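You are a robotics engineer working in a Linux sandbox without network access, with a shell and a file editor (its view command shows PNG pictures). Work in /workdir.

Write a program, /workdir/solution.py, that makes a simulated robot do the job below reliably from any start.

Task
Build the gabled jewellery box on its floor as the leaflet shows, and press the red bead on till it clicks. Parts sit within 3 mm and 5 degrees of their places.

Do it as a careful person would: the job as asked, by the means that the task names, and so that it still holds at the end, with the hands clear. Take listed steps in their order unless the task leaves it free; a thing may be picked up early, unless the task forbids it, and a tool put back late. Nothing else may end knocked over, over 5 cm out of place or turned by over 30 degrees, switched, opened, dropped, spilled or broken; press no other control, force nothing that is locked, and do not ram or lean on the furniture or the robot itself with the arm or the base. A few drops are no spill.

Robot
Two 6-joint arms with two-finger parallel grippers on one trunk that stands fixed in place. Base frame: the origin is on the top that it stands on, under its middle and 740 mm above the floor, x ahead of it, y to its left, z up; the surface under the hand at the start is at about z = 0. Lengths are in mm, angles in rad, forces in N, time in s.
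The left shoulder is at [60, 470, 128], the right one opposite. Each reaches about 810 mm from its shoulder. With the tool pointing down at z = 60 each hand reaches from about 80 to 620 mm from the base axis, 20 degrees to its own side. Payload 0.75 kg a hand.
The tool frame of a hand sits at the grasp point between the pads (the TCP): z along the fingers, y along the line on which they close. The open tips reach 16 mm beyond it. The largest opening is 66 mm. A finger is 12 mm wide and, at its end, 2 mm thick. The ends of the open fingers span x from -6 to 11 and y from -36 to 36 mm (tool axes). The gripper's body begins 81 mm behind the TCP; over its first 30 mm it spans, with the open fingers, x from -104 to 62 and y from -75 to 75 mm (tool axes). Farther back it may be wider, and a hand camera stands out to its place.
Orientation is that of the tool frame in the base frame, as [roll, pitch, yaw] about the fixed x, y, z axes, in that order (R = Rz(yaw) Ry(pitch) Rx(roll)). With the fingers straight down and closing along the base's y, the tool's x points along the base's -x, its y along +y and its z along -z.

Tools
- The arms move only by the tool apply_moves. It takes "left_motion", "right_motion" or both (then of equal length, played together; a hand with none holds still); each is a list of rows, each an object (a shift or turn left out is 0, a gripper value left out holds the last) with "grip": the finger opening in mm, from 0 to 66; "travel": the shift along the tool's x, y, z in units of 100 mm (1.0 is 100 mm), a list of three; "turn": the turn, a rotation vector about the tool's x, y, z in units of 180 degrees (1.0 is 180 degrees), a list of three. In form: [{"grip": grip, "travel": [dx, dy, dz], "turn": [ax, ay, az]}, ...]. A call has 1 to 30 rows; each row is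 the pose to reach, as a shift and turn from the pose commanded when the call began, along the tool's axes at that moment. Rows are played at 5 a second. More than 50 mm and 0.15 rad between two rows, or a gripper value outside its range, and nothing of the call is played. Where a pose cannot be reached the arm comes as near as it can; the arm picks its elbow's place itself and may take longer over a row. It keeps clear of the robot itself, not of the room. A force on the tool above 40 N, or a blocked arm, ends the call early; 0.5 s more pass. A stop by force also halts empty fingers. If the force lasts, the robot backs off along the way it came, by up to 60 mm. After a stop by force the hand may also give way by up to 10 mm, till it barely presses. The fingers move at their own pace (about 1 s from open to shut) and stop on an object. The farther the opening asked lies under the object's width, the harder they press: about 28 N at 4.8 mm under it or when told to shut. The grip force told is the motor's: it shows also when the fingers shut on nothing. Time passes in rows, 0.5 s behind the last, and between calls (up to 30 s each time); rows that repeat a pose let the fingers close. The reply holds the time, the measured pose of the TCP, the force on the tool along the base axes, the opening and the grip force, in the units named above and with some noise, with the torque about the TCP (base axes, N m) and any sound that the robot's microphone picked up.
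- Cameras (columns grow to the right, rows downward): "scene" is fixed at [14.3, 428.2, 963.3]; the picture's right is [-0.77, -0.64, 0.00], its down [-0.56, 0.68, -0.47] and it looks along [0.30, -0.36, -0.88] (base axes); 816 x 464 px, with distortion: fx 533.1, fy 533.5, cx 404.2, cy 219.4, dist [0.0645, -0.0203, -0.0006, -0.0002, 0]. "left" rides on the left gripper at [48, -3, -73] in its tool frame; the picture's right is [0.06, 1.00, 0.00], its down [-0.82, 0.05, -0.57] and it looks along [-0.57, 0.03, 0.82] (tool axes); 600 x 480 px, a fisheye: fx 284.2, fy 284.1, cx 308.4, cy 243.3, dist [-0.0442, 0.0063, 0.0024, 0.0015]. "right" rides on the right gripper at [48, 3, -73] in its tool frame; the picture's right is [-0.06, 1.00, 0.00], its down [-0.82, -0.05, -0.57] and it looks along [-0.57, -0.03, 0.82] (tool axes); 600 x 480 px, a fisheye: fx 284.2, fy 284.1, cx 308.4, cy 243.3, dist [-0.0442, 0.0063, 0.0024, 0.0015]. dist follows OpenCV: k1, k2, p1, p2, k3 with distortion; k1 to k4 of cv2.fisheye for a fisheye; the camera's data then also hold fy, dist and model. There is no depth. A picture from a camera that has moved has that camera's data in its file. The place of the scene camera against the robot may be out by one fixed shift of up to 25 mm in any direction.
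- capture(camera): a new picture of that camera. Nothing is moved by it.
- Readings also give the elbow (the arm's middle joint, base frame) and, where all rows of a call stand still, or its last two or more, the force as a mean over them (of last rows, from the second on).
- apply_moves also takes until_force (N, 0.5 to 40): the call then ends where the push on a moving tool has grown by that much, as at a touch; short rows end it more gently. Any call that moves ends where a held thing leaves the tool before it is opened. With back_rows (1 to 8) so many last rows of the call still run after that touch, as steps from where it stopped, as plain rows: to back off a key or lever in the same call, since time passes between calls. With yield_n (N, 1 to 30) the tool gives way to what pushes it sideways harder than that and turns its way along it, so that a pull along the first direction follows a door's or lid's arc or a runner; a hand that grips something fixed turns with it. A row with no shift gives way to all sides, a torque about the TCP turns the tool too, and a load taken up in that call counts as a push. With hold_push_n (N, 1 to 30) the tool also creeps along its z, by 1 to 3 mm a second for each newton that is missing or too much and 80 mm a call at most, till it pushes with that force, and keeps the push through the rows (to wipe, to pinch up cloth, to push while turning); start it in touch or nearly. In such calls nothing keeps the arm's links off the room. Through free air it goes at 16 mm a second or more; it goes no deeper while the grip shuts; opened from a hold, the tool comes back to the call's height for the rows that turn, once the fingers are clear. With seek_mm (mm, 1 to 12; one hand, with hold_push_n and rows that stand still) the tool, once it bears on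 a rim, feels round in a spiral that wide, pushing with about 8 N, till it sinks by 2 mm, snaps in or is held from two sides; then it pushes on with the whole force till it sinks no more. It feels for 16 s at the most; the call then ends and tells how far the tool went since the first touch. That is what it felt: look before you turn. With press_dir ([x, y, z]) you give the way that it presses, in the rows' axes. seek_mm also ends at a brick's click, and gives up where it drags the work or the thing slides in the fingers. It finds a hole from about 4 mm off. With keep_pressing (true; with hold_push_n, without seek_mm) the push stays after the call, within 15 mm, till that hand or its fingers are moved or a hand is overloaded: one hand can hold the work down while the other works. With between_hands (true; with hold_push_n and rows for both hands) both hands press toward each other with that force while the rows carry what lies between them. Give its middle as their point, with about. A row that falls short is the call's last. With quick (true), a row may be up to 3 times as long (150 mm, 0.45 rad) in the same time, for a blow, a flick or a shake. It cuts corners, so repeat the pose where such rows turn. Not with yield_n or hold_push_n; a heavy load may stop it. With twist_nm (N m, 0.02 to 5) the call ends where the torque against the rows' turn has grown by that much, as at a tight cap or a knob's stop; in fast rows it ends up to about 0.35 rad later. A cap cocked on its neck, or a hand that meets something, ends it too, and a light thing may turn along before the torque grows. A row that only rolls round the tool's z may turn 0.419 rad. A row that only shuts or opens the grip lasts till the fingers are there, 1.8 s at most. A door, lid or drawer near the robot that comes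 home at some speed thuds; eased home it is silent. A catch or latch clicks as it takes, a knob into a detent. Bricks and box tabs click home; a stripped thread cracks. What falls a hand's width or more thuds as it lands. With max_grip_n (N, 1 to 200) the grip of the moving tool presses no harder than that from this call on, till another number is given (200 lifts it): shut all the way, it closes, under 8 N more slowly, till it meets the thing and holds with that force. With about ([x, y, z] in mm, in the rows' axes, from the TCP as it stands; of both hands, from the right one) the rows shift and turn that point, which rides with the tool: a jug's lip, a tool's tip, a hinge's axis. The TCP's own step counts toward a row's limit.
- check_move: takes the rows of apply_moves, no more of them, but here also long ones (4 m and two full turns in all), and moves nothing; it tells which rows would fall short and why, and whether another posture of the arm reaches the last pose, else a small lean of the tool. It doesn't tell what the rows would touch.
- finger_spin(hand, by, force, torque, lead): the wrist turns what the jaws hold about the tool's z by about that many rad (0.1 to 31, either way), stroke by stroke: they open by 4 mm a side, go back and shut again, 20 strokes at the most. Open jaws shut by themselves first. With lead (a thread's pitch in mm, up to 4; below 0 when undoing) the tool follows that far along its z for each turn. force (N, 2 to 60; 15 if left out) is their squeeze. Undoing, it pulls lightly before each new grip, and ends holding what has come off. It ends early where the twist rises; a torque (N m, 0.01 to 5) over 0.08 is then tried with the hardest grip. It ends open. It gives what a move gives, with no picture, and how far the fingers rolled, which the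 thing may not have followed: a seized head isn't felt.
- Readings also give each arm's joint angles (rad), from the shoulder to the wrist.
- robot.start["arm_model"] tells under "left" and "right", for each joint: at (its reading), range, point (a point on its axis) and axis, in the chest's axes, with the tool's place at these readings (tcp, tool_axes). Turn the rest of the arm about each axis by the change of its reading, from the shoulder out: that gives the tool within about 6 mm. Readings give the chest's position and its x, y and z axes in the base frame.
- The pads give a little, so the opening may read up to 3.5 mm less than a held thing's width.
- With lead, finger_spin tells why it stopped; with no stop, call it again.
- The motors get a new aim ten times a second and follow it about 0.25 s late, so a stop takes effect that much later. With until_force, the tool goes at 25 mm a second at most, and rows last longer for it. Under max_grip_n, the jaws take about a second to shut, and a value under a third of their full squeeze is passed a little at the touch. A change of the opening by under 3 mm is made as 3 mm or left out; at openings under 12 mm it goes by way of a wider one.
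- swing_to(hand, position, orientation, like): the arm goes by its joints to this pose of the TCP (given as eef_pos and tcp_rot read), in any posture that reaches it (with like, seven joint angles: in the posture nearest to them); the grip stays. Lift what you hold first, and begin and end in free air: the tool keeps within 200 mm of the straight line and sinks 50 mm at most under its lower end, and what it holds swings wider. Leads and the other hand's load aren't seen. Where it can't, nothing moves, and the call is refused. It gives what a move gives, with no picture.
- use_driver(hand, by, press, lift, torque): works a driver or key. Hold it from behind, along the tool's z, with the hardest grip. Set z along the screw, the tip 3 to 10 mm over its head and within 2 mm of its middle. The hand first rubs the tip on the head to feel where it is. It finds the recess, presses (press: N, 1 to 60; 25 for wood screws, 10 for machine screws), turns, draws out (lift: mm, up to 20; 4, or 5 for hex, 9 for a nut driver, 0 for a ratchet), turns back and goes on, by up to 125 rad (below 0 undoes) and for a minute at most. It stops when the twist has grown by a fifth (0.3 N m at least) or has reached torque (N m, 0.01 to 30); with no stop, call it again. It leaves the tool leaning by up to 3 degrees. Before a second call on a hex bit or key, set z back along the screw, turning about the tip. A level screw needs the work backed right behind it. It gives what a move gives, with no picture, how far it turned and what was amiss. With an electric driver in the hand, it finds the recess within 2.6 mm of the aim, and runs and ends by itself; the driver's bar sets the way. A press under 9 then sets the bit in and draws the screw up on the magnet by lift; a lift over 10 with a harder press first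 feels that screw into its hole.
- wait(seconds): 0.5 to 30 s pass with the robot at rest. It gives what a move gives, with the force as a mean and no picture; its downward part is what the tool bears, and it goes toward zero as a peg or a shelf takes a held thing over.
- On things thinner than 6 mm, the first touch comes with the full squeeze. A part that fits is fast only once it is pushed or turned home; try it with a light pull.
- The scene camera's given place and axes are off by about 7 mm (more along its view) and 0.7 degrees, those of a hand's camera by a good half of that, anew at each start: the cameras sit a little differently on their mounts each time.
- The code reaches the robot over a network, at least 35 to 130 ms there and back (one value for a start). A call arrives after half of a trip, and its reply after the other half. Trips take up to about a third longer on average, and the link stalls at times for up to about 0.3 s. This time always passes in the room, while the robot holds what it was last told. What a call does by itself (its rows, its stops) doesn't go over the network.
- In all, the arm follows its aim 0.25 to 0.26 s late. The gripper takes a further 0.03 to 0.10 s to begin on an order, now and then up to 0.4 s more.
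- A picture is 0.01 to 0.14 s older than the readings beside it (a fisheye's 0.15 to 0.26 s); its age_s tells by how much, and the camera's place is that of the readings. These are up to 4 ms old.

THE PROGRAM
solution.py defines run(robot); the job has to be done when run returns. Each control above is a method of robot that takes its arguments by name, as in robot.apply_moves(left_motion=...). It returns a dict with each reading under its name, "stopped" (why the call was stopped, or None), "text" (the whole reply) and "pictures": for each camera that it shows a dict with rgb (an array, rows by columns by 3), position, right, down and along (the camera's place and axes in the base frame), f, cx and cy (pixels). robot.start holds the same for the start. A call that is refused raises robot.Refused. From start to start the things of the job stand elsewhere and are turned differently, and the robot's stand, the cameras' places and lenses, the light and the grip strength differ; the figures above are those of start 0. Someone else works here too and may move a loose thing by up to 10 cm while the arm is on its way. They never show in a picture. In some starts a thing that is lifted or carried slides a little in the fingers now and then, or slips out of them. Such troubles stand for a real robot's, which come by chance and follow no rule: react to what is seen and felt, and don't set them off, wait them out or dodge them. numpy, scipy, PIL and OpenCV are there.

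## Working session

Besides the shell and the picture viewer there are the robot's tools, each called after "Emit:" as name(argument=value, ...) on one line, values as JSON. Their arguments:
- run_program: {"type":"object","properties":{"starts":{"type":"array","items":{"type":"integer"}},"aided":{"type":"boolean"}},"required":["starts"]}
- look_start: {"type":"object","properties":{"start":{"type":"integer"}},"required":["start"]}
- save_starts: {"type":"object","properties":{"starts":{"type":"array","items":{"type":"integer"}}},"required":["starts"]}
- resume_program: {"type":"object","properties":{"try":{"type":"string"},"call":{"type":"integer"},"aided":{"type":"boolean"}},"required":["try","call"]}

Start 0 reads:
t: 0.0
left_eef_pos: [367.0, 427.3, 315.7]
left_tcp_rot: [3.138, -0.018, 3.142]
left_wrist_force: [0.2, -0.1, 0.2]
left_ft_torque: [0.02, 0.0, 0.01]
left_finger_gap: 66.0
left_grip_force: 0.0
left_joint angles: [0.14, -0.113, 0.0, 1.407, -0.002, 1.868, 0.138]
left_elbow: [84.8, 467.2, 433.1]
right_eef_pos: [401.3, -591.9, 215.5]
right_tcp_rot: [3.135, -0.026, 3.138]
right_wrist_force: [-0.1, -1.0, 0.5]
right_ft_torque: [-0.07, -0.03, 0.02]
right_finger_gap: 66.0
right_grip_force: 0.1
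right_joint angles: [-0.342, 0.03, 0.0, 1.578, -0.002, 1.564, -0.339]
right_elbow: [124.1, -493.1, 426.1]
chest position: [-0.0, 0.0, 128.0]
chest axes: [[1.0, 0.0, 0.0], [0.0, 1.0, 0.0], [0.0, 0.0, 1.0]]
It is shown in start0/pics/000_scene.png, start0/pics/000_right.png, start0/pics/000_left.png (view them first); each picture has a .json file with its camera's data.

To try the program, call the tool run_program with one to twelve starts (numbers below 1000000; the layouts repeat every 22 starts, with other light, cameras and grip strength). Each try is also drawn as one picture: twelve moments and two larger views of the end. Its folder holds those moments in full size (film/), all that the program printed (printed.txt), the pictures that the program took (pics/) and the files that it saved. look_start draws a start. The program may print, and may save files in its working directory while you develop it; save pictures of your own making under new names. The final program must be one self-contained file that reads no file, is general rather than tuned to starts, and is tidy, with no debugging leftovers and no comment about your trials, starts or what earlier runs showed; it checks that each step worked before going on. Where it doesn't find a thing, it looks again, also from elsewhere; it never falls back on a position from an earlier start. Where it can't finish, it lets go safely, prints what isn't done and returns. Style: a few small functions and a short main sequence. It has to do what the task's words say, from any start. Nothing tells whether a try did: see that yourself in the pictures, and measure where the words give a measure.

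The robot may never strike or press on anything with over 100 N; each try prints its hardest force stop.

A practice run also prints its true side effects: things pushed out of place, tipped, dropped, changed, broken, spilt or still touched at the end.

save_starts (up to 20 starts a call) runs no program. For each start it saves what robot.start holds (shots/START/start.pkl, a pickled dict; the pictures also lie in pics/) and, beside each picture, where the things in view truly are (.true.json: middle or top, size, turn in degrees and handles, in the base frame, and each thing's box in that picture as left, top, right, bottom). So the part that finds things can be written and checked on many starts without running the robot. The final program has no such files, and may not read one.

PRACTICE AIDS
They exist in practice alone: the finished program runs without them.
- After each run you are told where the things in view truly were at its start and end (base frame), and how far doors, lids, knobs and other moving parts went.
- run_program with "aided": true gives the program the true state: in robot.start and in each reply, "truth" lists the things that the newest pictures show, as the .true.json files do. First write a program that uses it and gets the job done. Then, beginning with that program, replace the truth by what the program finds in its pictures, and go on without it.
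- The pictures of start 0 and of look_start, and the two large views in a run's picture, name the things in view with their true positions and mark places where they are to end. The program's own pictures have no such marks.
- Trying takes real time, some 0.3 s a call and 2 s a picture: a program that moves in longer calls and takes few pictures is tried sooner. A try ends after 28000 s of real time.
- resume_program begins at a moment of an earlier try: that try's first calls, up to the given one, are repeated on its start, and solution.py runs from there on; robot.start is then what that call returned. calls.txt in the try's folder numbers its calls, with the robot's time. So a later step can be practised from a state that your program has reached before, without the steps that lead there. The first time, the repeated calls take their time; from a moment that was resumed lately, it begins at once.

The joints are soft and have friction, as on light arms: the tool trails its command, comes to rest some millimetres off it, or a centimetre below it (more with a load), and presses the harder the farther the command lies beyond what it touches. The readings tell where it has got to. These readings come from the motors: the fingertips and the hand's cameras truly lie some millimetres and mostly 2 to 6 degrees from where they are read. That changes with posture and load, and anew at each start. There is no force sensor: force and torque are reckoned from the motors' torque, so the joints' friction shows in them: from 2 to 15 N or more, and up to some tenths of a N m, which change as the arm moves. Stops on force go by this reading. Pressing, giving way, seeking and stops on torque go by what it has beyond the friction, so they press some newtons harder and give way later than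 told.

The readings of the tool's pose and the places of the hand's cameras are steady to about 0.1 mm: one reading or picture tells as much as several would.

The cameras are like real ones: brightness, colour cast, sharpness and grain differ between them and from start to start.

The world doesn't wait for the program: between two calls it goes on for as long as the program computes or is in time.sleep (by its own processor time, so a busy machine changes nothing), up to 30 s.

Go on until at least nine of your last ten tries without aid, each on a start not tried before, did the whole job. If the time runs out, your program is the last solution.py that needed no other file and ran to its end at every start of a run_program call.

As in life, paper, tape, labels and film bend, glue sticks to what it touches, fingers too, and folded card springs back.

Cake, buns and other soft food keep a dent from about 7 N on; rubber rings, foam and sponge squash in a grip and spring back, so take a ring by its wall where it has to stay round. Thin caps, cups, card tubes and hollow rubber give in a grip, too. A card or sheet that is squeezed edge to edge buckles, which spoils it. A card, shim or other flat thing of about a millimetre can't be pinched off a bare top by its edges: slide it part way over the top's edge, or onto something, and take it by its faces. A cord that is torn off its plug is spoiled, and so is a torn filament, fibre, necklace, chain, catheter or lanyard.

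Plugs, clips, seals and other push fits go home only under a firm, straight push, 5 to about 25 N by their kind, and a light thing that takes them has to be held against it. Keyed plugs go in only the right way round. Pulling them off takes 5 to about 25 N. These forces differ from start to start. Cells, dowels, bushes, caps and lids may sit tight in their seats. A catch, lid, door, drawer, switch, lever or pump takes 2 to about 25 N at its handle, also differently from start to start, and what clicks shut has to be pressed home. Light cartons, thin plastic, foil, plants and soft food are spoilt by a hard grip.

```bash
cd /workdir; ls -laR . | head -50; cat start0/pics/*.json; nproc; free -g; python3 -c "import numpy, scipy, cv2, PIL; print(numpy.__version__, scipy.__version__, cv2.__version__, PIL.__version__)"
```

```text
.:
total 16
drwxr-xr-x  4 agent agent 4096 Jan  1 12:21 .
drwxr-xr-x 22 root  root  4096 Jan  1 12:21 ..
drwxr-xr-x  2 agent agent 4096 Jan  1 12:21 pics
drwxr-xr-x  3 agent agent 4096 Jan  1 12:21 start0

./pics:
total 8
drwxr-xr-x 2 agent agent 4096 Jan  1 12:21 .
drwxr-xr-x 4 agent agent 4096 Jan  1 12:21 ..

./start0:
total 12
drwxr-xr-x 3 agent agent 4096 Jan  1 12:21 .
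drwxr-xr-x 4 agent agent 4096 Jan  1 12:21 ..
drwxr-xr-x 2 agent agent 4096 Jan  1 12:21 pics

./start0/pics:
total 1432
drwxr-xr-x 2 agent agent   4096 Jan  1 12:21 .
drwxr-xr-x 3 agent agent   4096 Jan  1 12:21 ..
-rw-r--r-- 1 agent agent    270 Jan  1  1970 000_left.json
-rw-r--r-- 1 agent agent 405351 Jan  1  1970 000_left.png
-rw-r--r-- 1 agent agent    271 Jan  1  1970 000_right.json
-rw-r--r-- 1 agent agent 428889 Jan  1  1970 000_right.png
-rw-r--r-- 1 agent agent    269 Jan  1  1970 000_scene.json
-rw-r--r-- 1 agent agent 607941 Jan  1  1970 000_scene.png
{"position": [320.7, 424.1, 388.9], "right": [-0.0611, 0.9981, 0.0057], "down": [0.8259, 0.0473, 0.5618], "along": [0.5605, 0.039, -0.8272], "f": 284.2, "cx": 308.4, "cy": 243.3, "fy": 284.1, "dist": [-0.0442, 0.0063, 0.0024, 0.0015], "model": "fisheye", "age_s": 0.211}{"position": [355.6, -589.3, 289.6], "right": [0.0618, 0.9981, 0.0064], "down": [0.8308, -0.055, 0.5539], "along": [0.5533, -0.0289, -0.8325], "f": 284.2, "cx": 308.4, "cy": 243.3, "fy": 284.1, "dist": [-0.0442, 0.0063, 0.0024, 0.0015], "model": "fisheye", "age_s": 0.18}{"position": [14.3, 428.2, 963.3], "right": [-0.7724, -0.6351, 0.0], "down": [-0.5619, 0.6834, -0.466], "along": [0.296, -0.36, -0.8848], "f": 533.1, "cx": 404.2, "cy": 219.4, "fy": 533.5, "dist": [0.0645, -0.0203, -0.0006, -0.0002, 0], "model": "radial", "age_s": 0.1}2
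               total        used        free      shared  buff/cache   available
Mem:               3           0           3           0           0           3
Swap:              0           0           0
2.3.5 1.16.1 4.12.0 12.3.0
```

View /workdir/start0/pics/000_scene.png

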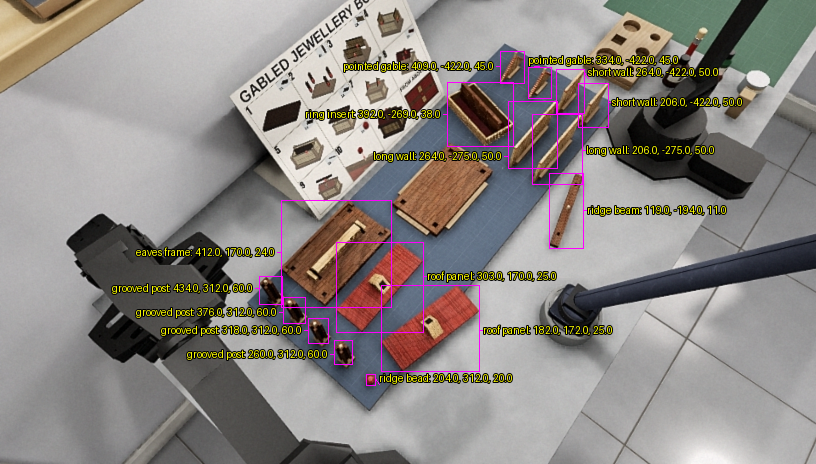

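View /workdir/start0/pics/000_right.png

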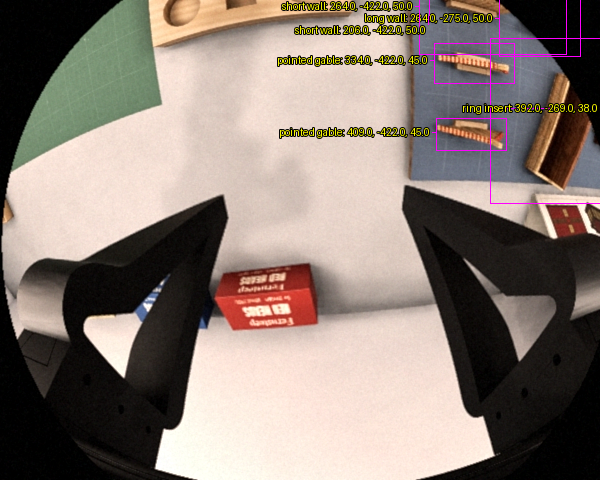

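View /workdir/start0/pics/000_left.png

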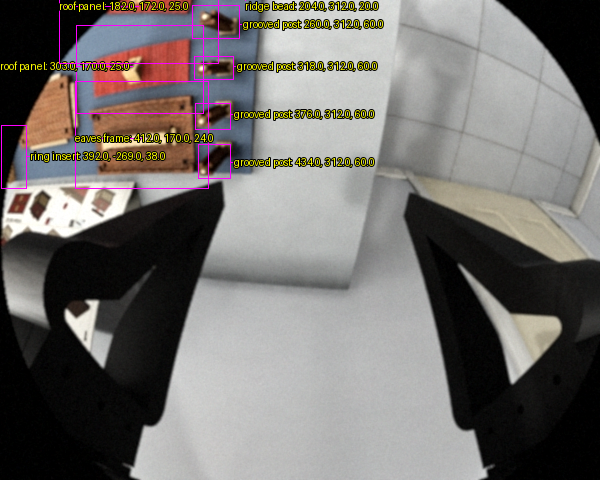

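Emit:
save_starts(starts=[0,1,2,3,4,5,6,7,8,9,10,11,12,13,14,15,16,17,18,19])

```text
shots/0: start.pkl, pics/000_scene.true.json, pics/000_right.true.json, pics/000_left.true.json
shots/1: start.pkl, pics/000_scene.true.json, pics/000_right.true.json, pics/000_left.true.json
shots/2: start.pkl, pics/000_scene.true.json, pics/000_right.true.json, pics/000_left.true.json
shots/3: start.pkl, pics/000_scene.true.json, pics/000_right.true.json, pics/000_left.true.json
shots/4: start.pkl, pics/000_scene.true.json, pics/000_right.true.json, pics/000_left.true.json
shots/5: start.pkl, pics/000_scene.true.json, pics/000_right.true.json, pics/000_left.true.json
shots/6: start.pkl, pics/000_scene.true.json, pics/000_right.true.json, pics/000_left.true.json
shots/7: start.pkl, pics/000_scene.true.json, pics/000_right.true.json, pics/000_left.true.json
shots/8: start.pkl, pics/000_scene.true.json, pics/000_right.true.json, pics/000_left.true.json
shots/9: start.pkl, pics/000_scene.true.json, pics/000_right.true.json, pics/000_left.true.json
shots/10: start.pkl, pics/000_scene.true.json, pics/000_right.true.json, pics/000_left.true.json
shots/11: start.pkl, pics/000_scene.true.json, pics/000_right.true.json, pics/000_left.true.json
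shots/12: start.pkl, pics/000_scene.true.json, pics/000_right.true.json, pics/000_left.true.json
shots/13: start.pkl, pics/000_scene.true.json, pics/000_right.true.json, pics/000_left.true.json
shots/14: start.pkl, pics/000_scene.true.json, pics/000_right.true.json, pics/000_left.true.json
shots/15: start.pkl, pics/000_scene.true.json, pics/000_right.true.json, pics/000_left.true.json
shots/16: start.pkl, pics/000_scene.true.json, pics/000_right.true.json, pics/000_left.true.json
shots/17: start.pkl, pics/000_scene.true.json, pics/000_right.true.json, pics/000_left.true.json
shots/18: start.pkl, pics/000_scene.true.json, pics/000_right.true.json, pics/000_left.true.json
shots/19: start.pkl, pics/000_scene.true.json, pics/000_right.true.json, pics/000_left.true.json
```

Emit:
look_start(start=1)

```text
t: 0.0
left_eef_pos: [311.7, 280.3, 336.6]
left_tcp_rot: [3.13, -0.016, 3.14]
left_wrist_force: [-0.2, 0.3, -0.3]
left_ft_torque: [0.0, 0.02, -0.02]
left_finger_gap: 65.9
left_grip_force: 0.2
left_joint angles: [0.646, -0.072, 0.0, 1.286, 0.0, 1.948, 0.642]
left_elbow: [90.0, 446.9, 431.9]
right_eef_pos: [394.6, -469.4, 202.0]
right_tcp_rot: [-3.14, -0.019, -3.142]
right_wrist_force: [0.2, 0.7, 0.4]
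right_ft_torque: [-0.05, 0.0, -0.01]
right_finger_gap: 65.9
right_grip_force: 0.0
right_joint angles: [0.003, -0.065, 0.0, 1.735, -0.002, 1.492, 0.003]
right_elbow: [100.1, -470.0, 430.8]
chest position: [0.1, -0.1, 127.8]
chest axes: [[1.0, 0.0, 0.0], [0.0, 1.0, 0.0], [0.0, 0.0, 1.0]]
pictures: runs/002_start1/pics/000_scene.png, runs/002_start1/pics/000_right.png, runs/002_start1/pics/000_left.png
```

```bash
cd /workdir; ls shots/0 shots/0/pics; cat shots/0/pics/000_scene.true.json; echo; python3 -c "
import pickle
d=pickle.load(open('shots/0/start.pkl','rb'))
for k,v in d.items():
    if k!='pictures': print(k, v)
for k,v in d['pictures'].items():
    print(k,{a:(b if a!='rgb' else b.shape) for a,b in v.items()})
"
```

```text
shots/0:
pics
start.pkl

shots/0/pics:
000_left.json
000_left.png
000_left.true.json
000_right.json
000_right.png
000_right.true.json
000_scene.json
000_scene.png
000_scene.true.json
{"time_s": 0.0, "things": [{"name": "grooved post", "centre": [434.0, 312.0, 60.0], "size": [16.0, 16.0, 94.0], "yaw": -90.0, "tilt": 0, "foot_top_z": [13.0, 107.0], "box": [259, 276, 282, 304]}, {"name": "grooved post", "centre": [376.0, 312.0, 60.0], "size": [16.0, 16.0, 94.0], "yaw": -90.0, "tilt": 0, "foot_top_z": [13.0, 107.0], "box": [283, 297, 305, 323]}, {"name": "grooved post", "centre": [318.0, 312.0, 60.0], "size": [16.0, 16.0, 94.0], "yaw": -90.0, "tilt": 0, "foot_top_z": [13.0, 107.0], "box": [308, 318, 328, 343]}, {"name": "grooved post", "centre": [260.0, 312.0, 60.0], "size": [16.0, 16.0, 94.0], "yaw": -90.0, "tilt": 0, "foot_top_z": [13.0, 107.0], "box": [334, 340, 352, 364]}, {"name": "long wall", "centre": [264.0, -275.0, 50.0], "size": [150.0, 5.0, 75.0], "yaw": -90.0, "tilt": 0, "foot_top_z": [12.0, 87.0], "box": [508, 101, 557, 168]}, {"name":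 "short wall", "centre": [264.0, -422.0, 50.0], "size": [72.0, 5.0, 75.0], "yaw": -90.0, "tilt": 0, "foot_top_z": [12.0, 87.0], "box": [556, 69, 584, 113]}, {"name": "long wall", "centre": [206.0, -275.0, 50.0], "size": [150.0, 5.0, 75.0], "yaw": -90.0, "tilt": 0, "foot_top_z": [12.0, 87.0], "box": [532, 114, 582, 184]}, {"name": "short wall", "centre": [206.0, -422.0, 50.0], "size": [72.0, 5.0, 75.0], "yaw": -90.0, "tilt": 0, "foot_top_z": [12.0, 87.0], "box": [578, 83, 608, 127]}, {"name": "ring insert", "centre": [392.0, -269.0, 38.0], "size": [141.0, 74.0, 52.0], "yaw": -17.0, "tilt": 0, "foot_top_z": [12.0, 64.0], "box": [447, 82, 513, 146]}, {"name": "eaves frame", "centre": [412.0, 170.0, 24.0], "size": [190.0, 114.0, 24.0], "yaw": -90.0, "tilt": 0, "foot_top_z": [12.0, 36.0], "box": [281, 200, 391, 307]}, {"name": "pointed gable", "centre": [334.0, -422.0, 45.0], "size": [87.0, 5.0, 65.0], "yaw": -90.0, "tilt": 0, "foot_top_z": [12.0, 77.0], "box": [528, 67, 551, 98]}, {"name": "pointed gable", "centre": [409.0, -422.0, 45.0], "size": [87.0, 5.0, 65.0], "yaw": -90.0, "tilt": 0, "foot_top_z": [12.0, 77.0], "box": [500, 51, 524, 83]}, {"name": "roof panel", "centre": [303.0, 170.0, 25.0], "size": [176.0, 62.0, 25.0], "yaw": -90.0, "tilt": 0, "foot_top_z": [12.0, 37.0], "box": [336, 242, 423, 332]}, {"name": "roof panel", "centre": [182.0, 172.0, 25.0], "size": [176.0, 62.0, 25.0], "yaw": 77.0, "tilt": 0, "foot_top_z": [12.0, 37.0], "box": [381, 285, 479, 371]}, {"name": "ridge beam", "centre": [119.0, -194.0, 11.0], "size": [176.0, 17.0, 21.0], "yaw": 105.0, "tilt": 0, "foot_top_z": [0.0, 21.0], "box": [549, 173, 583, 248]}, {"name": "ridge bead", "centre": [204.0, 312.0, 20.0], "size": [16.0, 16.0, 16.0], "yaw": -90.0, "tilt": 0, "foot_top_z": [12.0, 28.0], "box":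 [366, 374, 375, 385]}]}
stopped None
text t: 0.0
left_eef_pos: [367.0, 427.3, 315.7]
left_tcp_rot: [3.138, -0.018, 3.142]
left_wrist_force: [0.2, -0.1, 0.2]
left_ft_torque: [0.02, 0.0, 0.01]
left_finger_gap: 66.0
left_grip_force: 0.0
left_joint angles: [0.14, -0.113, 0.0, 1.407, -0.002, 1.868, 0.138]
left_elbow: [84.8, 467.2, 433.1]
right_eef_pos: [401.3, -591.9, 215.5]
right_tcp_rot: [3.135, -0.026, 3.138]
right_wrist_force: [-0.1, -1.0, 0.5]
right_ft_torque: [-0.07, -0.03, 0.02]
right_finger_gap: 66.0
right_grip_force: 0.1
right_joint angles: [-0.342, 0.03, 0.0, 1.578, -0.002, 1.564, -0.339]
right_elbow: [124.1, -493.1, 426.1]
chest position: [-0.0, 0.0, 128.0]
chest axes: [[1.0, 0.0, 0.0], [0.0, 1.0, 0.0], [0.0, 0.0, 1.0]]
t 0.0
left_eef_pos [367.0, 427.3, 315.7]
left_tcp_rot [3.138, -0.018, 3.142]
left_wrist_force [0.2, -0.1, 0.2]
left_ft_torque [0.02, 0.0, 0.01]
left_finger_gap 66.0
left_grip_force 0.0
left_joint angles [0.14, -0.113, 0.0, 1.407, -0.002, 1.868, 0.138]
left_elbow [84.8, 467.2, 433.1]
right_eef_pos [401.3, -591.9, 215.5]
right_tcp_rot [3.135, -0.026, 3.138]
right_wrist_force [-0.1, -1.0, 0.5]
right_ft_torque [-0.07, -0.03, 0.02]
right_finger_gap 66.0
right_grip_force 0.1
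right_joint angles [-0.342, 0.03, 0.0, 1.578, -0.002, 1.564, -0.339]
right_elbow [124.1, -493.1, 426.1]
chest position [-0.0, 0.0, 128.0]
chest axes [[1.0, 0.0, 0.0], [0.0, 1.0, 0.0], [0.0, 0.0, 1.0]]
arm_model {'left': {'at': [0.13928, -0.11397, 0.0, 1.40674, -0.0014, 1.86768, 0.13806], 'range': [[-3.05433, 3.05433], [-1.81514, 1.22173], [0.0, 0.0], [0.03491, 3.10669], [-3.05433, 3.05433], [-1.8326, 2.19911], [-3.05433, 3.05433]], 'point': [[60.0, 470.0, -48.0], [60.0, 470.0, 0.0], [60.0, 470.0, 0.0], [84.8, 466.5, 304.9], [275.3, 439.8, 359.8], [370.5, 426.5, 387.2], [368.6, 426.9, 282.5]], 'axis': [[0.0, 0.0, -1.0], [0.1389, 0.9903, 0.0], [0.0, 0.0, 0.0], [0.1389, 0.9903, 0.0], [-0.9523, 0.1336, -0.2745], [0.1385, 0.9904, 0.0014], [0.0184, -0.004, 0.9998]], 'slides': [False, False, False, False, False, False, False], 'tcp': [366.9, 427.2, 187.5], 'tool_axes': [[-0.9998, 0.0, 0.0176], [0.0001, 1.0, 0.004], [-0.0176, 0.004, -0.9998]]}, 'right': {'at': [-0.34191, 0.02967, 0.0, 1.57708, -0.00192, 1.56312, -0.33929], 'range': [[-3.05433, 3.05433], [-1.81514, 1.22173], [0.0, 0.0], [0.03491, 3.10669], [-3.05433, 3.05433], [-1.8326, 2.19911], [-3.05433, 3.05433]], 'point': [[60.0, -470.0, -48.0], [60.0, -470.0, 0.0], [60.0, -470.0, 0.0], [124.5, -492.9, 298.1], [312.7, -560.0, 291.0], [406.9, -593.5, 287.4], [404.0, -592.7, 182.7]], 'axis': [[0.0, 0.0, 1.0], [0.3353, 0.9421, 0.0], [0.0, 0.0, 0.0], [0.3353, 0.9421, 0.0], [0.9415, -0.3351, -0.0359], [0.3353, 0.9421, -0.0019], [-0.0273, 0.0077, -0.9996]], 'slides': [False, False, False, False, False, False, False], 'tcp': [401.5, -591.9, 87.7], 'tool_axes': [[-0.9996, 0.0034, 0.0265], [0.0036, 1.0, 0.0076], [-0.0265, 0.0077, -0.9996]]}}
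scene {'position': array([ 14.3, 428.2, 963.3]), 'right': array([-0.7724, -0.6351,  0.    ]), 'down': array([-0.5619,  0.6834, -0.466 ]), 'along': array([ 0.296 , -0.36  , -0.8848]), 'f': 533.1, 'cx': 404.2, 'cy': 219.4, 'fy': 533.5, 'dist': array([ 0.0645, -0.0203, -0.0006, -0.0002,  0.    ]), 'model': 'radial', 'age_s': 0.1, 'rgb': (464, 816, 3)}
right {'position': array([ 355.6, -589.3,  289.6]), 'right': array([0.0618, 0.9981, 0.0064]), 'down': array([ 0.8308, -0.055 ,  0.5539]), 'along': array([ 0.5533, -0.0289, -0.8325]), 'f': 284.2, 'cx': 308.4, 'cy': 243.3, 'fy': 284.1, 'dist': array([-0.0442,  0.0063,  0.0024,  0.0015]), 'model': 'fisheye', 'age_s': 0.18, 'rgb': (480, 600, 3)}
left {'position': array([320.7, 424.1, 388.9]), 'right': array([-0.0611,  0.9981,  0.0057]), 'down': array([0.8259, 0.0473, 0.5618]), 'along': array([ 0.5605,  0.039 , -0.8272]), 'f': 284.2, 'cx': 308.4, 'cy': 243.3, 'fy': 284.1, 'dist': array([-0.0442,  0.0063,  0.0024,  0.0015]), 'model': 'fisheye', 'age_s': 0.211, 'rgb': (480, 600, 3)}
```

View /workdir/runs/002_start1/pics/000_scene.png

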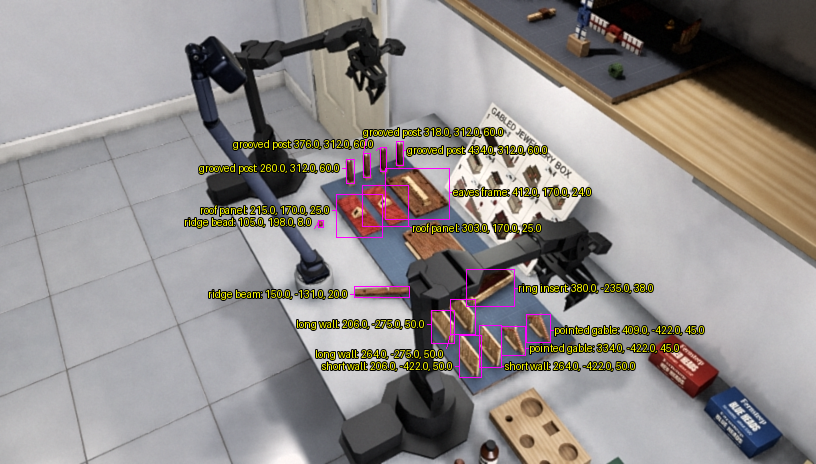

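```bash
cd /workdir; python3 -c "
import json,pickle
for s in range(20):
    d=pickle.load(open(f'shots/{s}/start.pkl','rb'))
    print('---',s, d['left_eef_pos'],d['right_eef_pos'], d['pictures']['scene']['position'], d['pictures']['scene']['rgb'].shape, d['pictures']['scene']['f'], d['pictures']['left']['f'],d['arm_model']['left']['point'][0])
    seen={}
    for c in ['scene','left','right']:
        for t in json.load(open(f'shots/{s}/pics/000_{c}.true.json'))['things']:
            seen[(t['name'],tuple(t['centre']))]=t
    for k,t in sorted(seen.items()):
        print('   ',t['name'],t['centre'],t['size'],t['yaw'],t['tilt'],t['foot_top_z'], {a:b for a,b in t.items() if a not in ('name','centre','size','yaw','tilt','foot_top_z','box')} or '')
" | head -150
```

```text
--- 0 [367.0, 427.3, 315.7] [401.3, -591.9, 215.5] [ 14.3 428.2 963.3] (464, 816, 3) 533.1 284.2 [60.0, 470.0, -48.0]
    eaves frame [412.0, 170.0, 24.0] [190.0, 114.0, 24.0] -90.0 0 [12.0, 36.0] 
    grooved post [260.0, 312.0, 60.0] [16.0, 16.0, 94.0] -90.0 0 [13.0, 107.0] 
    grooved post [318.0, 312.0, 60.0] [16.0, 16.0, 94.0] -90.0 0 [13.0, 107.0] 
    grooved post [376.0, 312.0, 60.0] [16.0, 16.0, 94.0] -90.0 0 [13.0, 107.0] 
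    grooved post [434.0, 312.0, 60.0] [16.0, 16.0, 94.0] -90.0 0 [13.0, 107.0] 
    long wall [206.0, -275.0, 50.0] [150.0, 5.0, 75.0] -90.0 0 [12.0, 87.0] 
    long wall [264.0, -275.0, 50.0] [150.0, 5.0, 75.0] -90.0 0 [12.0, 87.0] 
    pointed gable [334.0, -422.0, 45.0] [87.0, 5.0, 65.0] -90.0 0 [12.0, 77.0] 
    pointed gable [409.0, -422.0, 45.0] [87.0, 5.0, 65.0] -90.0 0 [12.0, 77.0] 
    ridge bead [204.0, 312.0, 20.0] [16.0, 16.0, 16.0] -90.0 0 [12.0, 28.0] 
    ridge beam [119.0, -194.0, 11.0] [176.0, 17.0, 21.0] 105.0 0 [0.0, 21.0] 
    ring insert [392.0, -269.0, 38.0] [141.0, 74.0, 52.0] -17.0 0 [12.0, 64.0] 
    roof panel [182.0, 172.0, 25.0] [176.0, 62.0, 25.0] 77.0 0 [12.0, 37.0] 
    roof panel [303.0, 170.0, 25.0] [176.0, 62.0, 25.0] -90.0 0 [12.0, 37.0] 
    short wall [206.0, -422.0, 50.0] [72.0, 5.0, 75.0] -90.0 0 [12.0, 87.0] 
    short wall [264.0, -422.0, 50.0] [72.0, 5.0, 75.0] -90.0 0 [12.0, 87.0] 
--- 1 [311.7, 280.3, 336.6] [394.6, -469.4, 202.0] [ -347.4 -1115.5  1299.8] (464, 816, 3) 644.5 284.2 [60.0, 470.0, -48.0]
    eaves frame [412.0, 170.0, 24.0] [190.0, 114.0, 24.0] -90.0 0 [12.0, 36.0] 
    grooved post [260.0, 312.0, 60.0] [16.0, 16.0, 94.0] -90.0 0 [13.0, 107.0] 
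    grooved post [318.0, 312.0, 60.0] [16.0, 16.0, 94.0] -90.0 0 [13.0, 107.0] 
    grooved post [376.0, 312.0, 60.0] [16.0, 16.0, 94.0] -90.0 0 [13.0, 107.0] 
    grooved post [434.0, 312.0, 60.0] [16.0, 16.0, 94.0] -90.0 0 [13.0, 107.0] 
    long wall [206.0, -275.0, 50.0] [150.0, 5.0, 75.0] -90.0 0 [12.0, 87.0] 
    long wall [264.0, -275.0, 50.0] [150.0, 5.0, 75.0] -90.0 0 [12.0, 87.0] 
    pointed gable [334.0, -422.0, 45.0] [87.0, 5.0, 65.0] -90.0 0 [12.0, 77.0] 
    pointed gable [409.0, -422.0, 45.0] [87.0, 5.0, 65.0] -90.0 0 [12.0, 77.0] 
    ridge bead [105.0, 198.0, 8.0] [16.0, 16.0, 16.0] -140.0 0 [0.0, 16.0] 
    ridge beam [150.0, -131.0, 20.0] [176.0, 17.0, 21.0] -31.0 7 [0.0, 40.0] 
    ring insert [380.0, -235.0, 38.0] [141.0, 74.0, 52.0] 8.0 0 [12.0, 64.0] 
    roof panel [215.0, 170.0, 25.0] [176.0, 62.0, 25.0] -90.0 0 [12.0, 37.0] 
    roof panel [303.0, 170.0, 25.0] [176.0, 62.0, 25.0] -90.0 0 [12.0, 37.0] 
    short wall [206.0, -422.0, 50.0] [72.0, 5.0, 75.0] -90.0 0 [12.0, 87.0] 
    short wall [264.0, -422.0, 50.0] [72.0, 5.0, 75.0] -90.0 0 [12.0, 87.0] 
--- 2 [385.6, 335.4, 244.7] [350.1, -31.5, 224.6] [-201.8 -562.1  751.3] (464, 816, 3) 519.7 284.2 [60.0, 470.0, -48.0]
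    eaves frame [412.0, 170.0, 24.0] [190.0, 114.0, 24.0] -90.0 0 [12.0, 36.0] 
    grooved post [260.0, 312.0, 60.0] [16.0, 16.0, 94.0] -90.0 0 [13.0, 107.0] 
    grooved post [318.0, 312.0, 60.0] [16.0, 16.0, 94.0] -90.0 0 [13.0, 107.0] 
    grooved post [376.0, 312.0, 60.0] [16.0, 16.0, 94.0] -90.0 0 [13.0, 107.0] 
    grooved post [434.0, 312.0, 60.0] [16.0, 16.0, 94.0] -90.0 0 [13.0, 107.0] 
    long wall [206.0, -275.0, 50.0] [150.0, 5.0, 75.0] -90.0 0 [12.0, 87.0] 
    long wall [264.0, -275.0, 50.0] [150.0, 5.0, 75.0] -90.0 0 [12.0, 87.0] 
    pointed gable [334.0, -422.0, 45.0] [87.0, 5.0, 65.0] -90.0 0 [12.0, 77.0] 
    pointed gable [409.0, -422.0, 45.0] [87.0, 5.0, 65.0] -90.0 0 [12.0, 77.0] 
    ridge bead [253.0, 23.0, 20.0] [16.0, 16.0, 16.0] 99.0 0 [12.0, 28.0] 
    ridge beam [167.0, -72.0, 21.0] [176.0, 17.0, 21.0] -54.0 11 [0.0, 43.0] 
    ring insert [416.0, -275.0, 38.0] [141.0, 74.0, 52.0] -90.0 0 [12.0, 64.0] 
    roof panel [198.0, 184.0, 25.0] [176.0, 62.0, 25.0] 100.0 0 [12.0, 37.0] 
    roof panel [303.0, 170.0, 25.0] [176.0, 62.0, 25.0] -90.0 0 [12.0, 37.0] 
    short wall [206.0, -422.0, 50.0] [72.0, 5.0, 75.0] -90.0 0 [12.0, 87.0] 
    short wall [264.0, -422.0, 50.0] [72.0, 5.0, 75.0] -90.0 0 [12.0, 87.0] 
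--- 3 [332.5, 254.2, 277.7] [287.5, -6.7, 221.6] [-257.  -877.1 1508.1] (464, 816, 3) 644.5 284.2 [60.0, 470.0, -48.0]
    eaves frame [412.0, 170.0, 24.0] [190.0, 114.0, 24.0] -90.0 0 [12.0, 36.0] 
    grooved post [260.0, 312.0, 60.0] [16.0, 16.0, 94.0] -90.0 0 [13.0, 107.0] 
    grooved post [318.0, 312.0, 60.0] [16.0, 16.0, 94.0] -90.0 0 [13.0, 107.0] 
    grooved post [376.0, 312.0, 60.0] [16.0, 16.0, 94.0] -90.0 0 [13.0, 107.0] 
    grooved post [434.0, 312.0, 60.0] [16.0, 16.0, 94.0] -90.0 0 [13.0, 107.0] 
    long wall [206.0, -275.0, 50.0] [150.0, 5.0, 75.0] -90.0 0 [12.0, 87.0] 
    long wall [264.0, -275.0, 50.0] [150.0, 5.0, 75.0] -90.0 0 [12.0, 87.0] 
    pointed gable [334.0, -422.0, 45.0] [87.0, 5.0, 65.0] -90.0 0 [12.0, 77.0] 
    pointed gable [409.0, -422.0, 45.0] [87.0, 5.0, 65.0] -90.0 0 [12.0, 77.0] 
    ridge bead [133.0, 68.0, 8.0] [16.0, 16.0, 16.0] 86.0 0 [0.0, 16.0] 
    ridge beam [173.0, -29.0, 22.0] [176.0, 17.0, 21.0] 167.0 8 [0.0, 45.0] 
    ring insert [384.0, -286.0, 38.0] [141.0, 74.0, 52.0] 25.0 0 [12.0, 64.0] 
    roof panel [148.0, 235.0, 22.0] [176.0, 62.0, 25.0] 10.0 6 [0.0, 44.0] 
    roof panel [303.0, 170.0, 25.0] [176.0, 62.0, 25.0] -90.0 0 [12.0, 37.0] 
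    short wall [206.0, -422.0, 50.0] [72.0, 5.0, 75.0] -90.0 0 [12.0, 87.0] 
    short wall [264.0, -422.0, 50.0] [72.0, 5.0, 75.0] -90.0 0 [12.0, 87.0] 
--- 4 [335.2, 249.9, 224.1] [350.0, -37.6, 221.5] [-376.3 -886.9 1429.8] (464, 816, 3) 644.5 284.2 [60.0, 470.0, -48.0]
    eaves frame [462.0, 170.0, 24.0] [190.0, 114.0, 24.0] -90.0 0 [12.0, 36.0] 
    grooved post [310.0, 312.0, 60.0] [16.0, 16.0, 94.0] -90.0 0 [13.0, 107.0] 
    grooved post [368.0, 312.0, 60.0] [16.0, 16.0, 94.0] -90.0 0 [13.0, 107.0] 
    grooved post [426.0, 312.0, 60.0] [16.0, 16.0, 94.0] -90.0 0 [13.0, 107.0] 
    grooved post [484.0, 312.0, 60.0] [16.0, 16.0, 94.0] -90.0 0 [13.0, 107.0] 
    long wall [256.0, -275.0, 50.0] [150.0, 5.0, 75.0] -90.0 0 [12.0, 87.0] 
    long wall [314.0, -275.0, 50.0] [150.0, 5.0, 75.0] -90.0 0 [12.0, 87.0] 
    pointed gable [384.0, -422.0, 45.0] [87.0, 5.0, 65.0] -90.0 0 [12.0, 77.0] 
    pointed gable [459.0, -422.0, 45.0] [87.0, 5.0, 65.0] -90.0 0 [12.0, 77.0] 
    ridge bead [310.0, 56.0, 20.0] [16.0, 16.0, 16.0] -70.0 0 [12.0, 28.0] 
    ridge beam [213.0, -130.0, 21.0] [176.0, 17.0, 21.0] 173.0 7 [0.0, 42.0] 
    ring insert [413.0, -262.0, 38.0] [141.0, 74.0, 52.0] -177.0 0 [12.0, 64.0] 
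    roof panel [192.0, 97.0, 20.0] [176.0, 62.0, 25.0] 77.0 9 [0.0, 40.0] 
    roof panel [353.0, 170.0, 25.0] [176.0, 62.0, 25.0] -90.0 0 [12.0, 37.0] 
    short wall [256.0, -422.0, 50.0] [72.0, 5.0, 75.0] -90.0 0 [12.0, 87.0] 
    short wall [314.0, -422.0, 50.0] [72.0, 5.0, 75.0] -90.0 0 [12.0, 87.0] 
--- 5 [393.5, 421.9, 274.4] [403.0, -589.3, 211.2] [-92.9 453.3 896.2] (464, 816, 3) 488.6 284.2 [60.0, 470.0, -48.0]
    eaves frame [412.0, 170.0, 24.0] [190.0, 114.0, 24.0] -90.0 0 [12.0, 36.0] 
    grooved post [260.0, 312.0, 60.0] [16.0, 16.0, 94.0] -90.0 0 [13.0, 107.0] 
    grooved post [318.0, 312.0, 60.0] [16.0, 16.0, 94.0] -90.0 0 [13.0, 107.0] 
    grooved post [376.0, 312.0, 60.0] [16.0, 16.0, 94.0] -90.0 0 [13.0, 107.0] 
    grooved post [434.0, 312.0, 60.0] [16.0, 16.0, 94.0] -90.0 0 [13.0, 107.0] 
    long wall [206.0, -275.0, 50.0] [150.0, 5.0, 75.0] -90.0 0 [12.0, 87.0] 
    long wall [264.0, -275.0, 50.0] [150.0, 5.0, 75.0] -90.0 0 [12.0, 87.0] 
    pointed gable [334.0, -422.0, 45.0] [87.0, 5.0, 65.0] -90.0 0 [12.0, 77.0] 
    pointed gable [409.0, -422.0, 45.0] [87.0, 5.0, 65.0] -90.0 0 [12.0, 77.0] 
    ridge bead [219.0, 339.0, 20.0] [16.0, 16.0, 16.0] -80.0 0 [12.0, 28.0] 
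    ridge beam [186.0, -6.0, 23.0] [176.0, 17.0, 21.0] -29.0 0 [12.0, 33.0] 
    ring insert [394.0, -281.0, 38.0] [141.0, 74.0, 52.0] 28.0 0 [12.0, 64.0] 
    roof panel [154.0, 212.0, 22.0] [176.0, 62.0, 25.0] -118.0 8 [0.0, 44.0] 
    roof panel [303.0, 170.0, 25.0] [176.0, 62.0, 25.0] -90.0 0 [12.0, 37.0] 
    short wall [206.0, -422.0, 50.0] [72.0, 5.0, 75.0] -90.0 0 [12.0, 87.0] 
    short wall [264.0, -422.0, 50.0] [72.0, 5.0, 75.0] -90.0 0 [12.0, 87.0] 
--- 6 [282.1, 215.2, 310.2] [349.5, -35.8, 221.3] [-227.6 -819.8 1041.6] (464, 816, 3) 644.5 284.2 [60.0, 470.0, -48.0]
    eaves frame [412.0, 170.0, 24.0] [190.0, 114.0, 24.0] -90.0 0 [12.0, 36.0] 
    grooved post [260.0, 312.0, 60.0] [16.0, 16.0, 94.0] -90.0 0 [13.0, 107.0] 
    grooved post [318.0, 312.0, 60.0] [16.0, 16.0, 94.0] -90.0 0 [13.0, 107.0] 
    grooved post [376.0, 312.0, 60.0] [16.0, 16.0, 94.0] -90.0 0 [13.0, 107.0] 
    grooved post [434.0, 312.0, 60.0] [16.0, 16.0, 94.0] -90.0 0 [13.0, 107.0] 
    long wall [206.0, -275.0, 50.0] [150.0, 5.0, 75.0] -90.0 0 [12.0, 87.0] 
    long wall [264.0, -275.0, 50.0] [150.0, 5.0, 75.0] -90.0 0 [12.0, 87.0] 
    pointed gable [334.0, -422.0, 45.0] [87.0, 5.0, 65.0] -90.0 0 [12.0, 77.0] 
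    pointed gable [409.0, -422.0, 45.0] [87.0, 5.0, 65.0] -90.0 0 [12.0, 77.0] 
    ridge bead [249.0, 107.0, 20.0] [16.0, 16.0, 16.0] 20.0 0 [12.0, 28.0] 
    ridge beam [153.0, -183.0, 17.0] [176.0, 17.0, 21.0] 76.0 14 [0.0, 35.0] 
    ring insert [385.0, -255.0, 38.0] [141.0, 74.0, 52.0] 105.0 0 [12.0, 64.0] 
    roof panel [123.0, 65.0, 18.0] [176.0, 62.0, 25.0] -102.0 11 [0.0, 37.0] 
    roof panel [303.0, 170.0, 25.0] [176.0, 62.0, 25.0] -90.0 0 [12.0, 37.0] 
    short wall [206.0, -422.0, 50.0] [72.0, 5.0, 75.0] -90.0 0 [12.0, 87.0] 
    short wall [264.0, -422.0, 50.0] [72.0, 5.0, 75.0] -90.0 0 [12.0, 87.0] 
--- 7 [317.4, 318.2, 324.0] [401.9, -592.2, 213.4] [-122.4  309.3  921.7] (464, 816, 3) 479.0 284.2 [60.0, 470.0, -48.0]
    eaves frame [412.0, 170.0, 24.0] [190.0, 114.0, 24.0] -90.0 0 [12.0, 36.0] 
    grooved post [260.0, 312.0, 60.0] [16.0, 16.0, 94.0] -90.0 0 [13.0, 107.0] 
    grooved post [318.0, 312.0, 60.0] [16.0, 16.0, 94.0] -90.0 0 [13.0, 107.0] 
    grooved post [376.0, 312.0, 60.0] [16.0, 16.0, 94.0] -90.0 0 [13.0, 107.0] 
    grooved post [434.0, 312.0, 60.0] [16.0, 16.0, 94.0] -90.0 0 [13.0, 107.0] 
    long wall [206.0, -275.0, 50.0] [150.0, 5.0, 75.0] -90.0 0 [12.0, 87.0] 
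    long wall [264.0, -275.0, 50.0] [150.0, 5.0, 75.0] -90.0 0 [12.0, 87.0] 
    pointed gable [334.0, -422.0, 45.0] [87.0, 5.0, 65.0] -90.0 0 [12.0, 77.0] 
    pointed gable [409.0, -422.0, 45.0] [87.0, 5.0, 65.0] -90.0 0 [12.0, 77.0] 
    ridge bead [102.0, 268.0, 8.0] [16.0, 16.0, 16.0] -147.0 0 [0.0, 16.0] 
    ridge beam [138.0, -7.0, 18.0] [176.0, 17.0, 21.0] 124.0 8 [0.0, 36.0] 
    ring insert [403.0, -268.0, 38.0] [141.0, 74.0, 52.0] 115.0 0 [12.0, 64.0] 
    roof panel [167.0, 200.0, 24.0] [176.0, 62.0, 25.0] 179.0 7 [0.0, 48.0] 
    roof panel [303.0, 170.0, 25.0] [176.0, 62.0, 25.0] -90.0 0 [12.0, 37.0] 
    short wall [206.0, -422.0, 50.0] [72.0, 5.0, 75.0] -90.0 0 [12.0, 87.0] 
    short wall [264.0, -422.0, 50.0] [72.0, 5.0, 75.0] -90.0 0 [12.0, 87.0] 
--- 8 [384.8, 366.6, 224.0] [349.3, -42.2, 221.3] [ -33.4 -653.1  728.5] (464, 816, 3) 475.4 284.2 [60.0, 470.0, -48.0]
    eaves frame [462.0, 170.0, 24.0] [190.0, 114.0, 24.0] -90.0 0 [12.0, 36.0] 
    grooved post [310.0, 312.0, 60.0] [16.0, 16.0, 94.0] -90.0 0 [13.0, 107.0] 
    grooved post [368.0, 312.0, 60.0] [16.0, 16.0, 94.0] -90.0 0 [13.0, 107.0] 
    grooved post [426.0, 312.0, 60.0] [16.0, 16.0, 94.0] -90.0 0 [13.0, 107.0] 
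    grooved post [484.0, 312.0, 60.0] [16.0, 16.0, 94.0] -90.0 0 [13.0, 107.0] 
    long wall [256.0, -275.0, 50.0] [150.0, 5.0, 75.0] -90.0 0 [12.0, 87.0] 
    long wall [314.0, -275.0, 50.0] [150.0, 5.0, 75.0] -90.0 0 [12.0, 87.0] 
    pointed gable [384.0, -422.0, 45.0] [87.0, 5.0, 65.0] -90.0 0 [12.0, 77.0] 
    pointed gable [459.0, -422.0, 45.0] [87.0, 5.0, 65.0] -90.0 0 [12.0, 77.0] 
    ridge bead [225.0, 280.0, 20.0] [16.0, 16.0, 16.0] 169.0 0 [12.0, 28.0] 
    ridge beam [220.0, -156.0, 22.0] [176.0, 17.0, 21.0] 1.0 8 [0.0, 44.0] 
    ring insert [423.0, -274.0, 38.0] [141.0, 74.0, 52.0] 142.0 0 [12.0, 64.0] 
    roof panel [189.0, -1.0, 13.0] [176.0, 62.0, 25.0] 92.0 0 [0.0, 25.0] Traceback (most recent call last):
  File "<string>", line 11, in <module>
    print('   ',t['name'],t['centre'],t['size'],t['yaw'],t['tilt'],t['foot_top_z'], {a:b for a,b in t.items() if a not in ('name','centre','size','yaw','tilt','foot_top_z','box')} or '')
    ~~~~~^^^^^^^^^^^^^^^^^^^^^^^^^^^^^^^^^^^^^^^^^^^^^^^^^^^^^^^^^^^^^^^^^^^^^^^^^^^^^^^^^^^^^^^^^^^^^^^^^^^^^^^^^^^^^^^^^^^^^^^^^^^^^^^^^^^^^^^^^^^^^^^^^^^^^^^^^^^^^^^^^^^^^^^^^^^^^^^^^
BrokenPipeError: [Errno 32] Broken pipe
```

```bash
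cd /workdir; mkdir -p my; python3 -c "
import pickle,cv2,numpy as np
for g in range(0,20,6):
    ims=[]
    for s in range(g,min(g+6,20)):
        d=pickle.load(open(f'shots/{s}/start.pkl','rb'))
        im=d['pictures']['scene']['rgb'][:,:,::-1].copy()
        im=cv2.resize(im,(816,464))
        cv2.putText(im,str(s),(10,30),0,1,(0,255,255),2)
        ims.append(im)
    while len(ims)<6: ims.append(np.zeros_like(ims[0]))
    cv2.imwrite(f'my/scenes{g}.png',np.vstack([np.hstack(ims[i:i+2]) for i in range(0,6,2)]))
"
```

```text
(no output)
```

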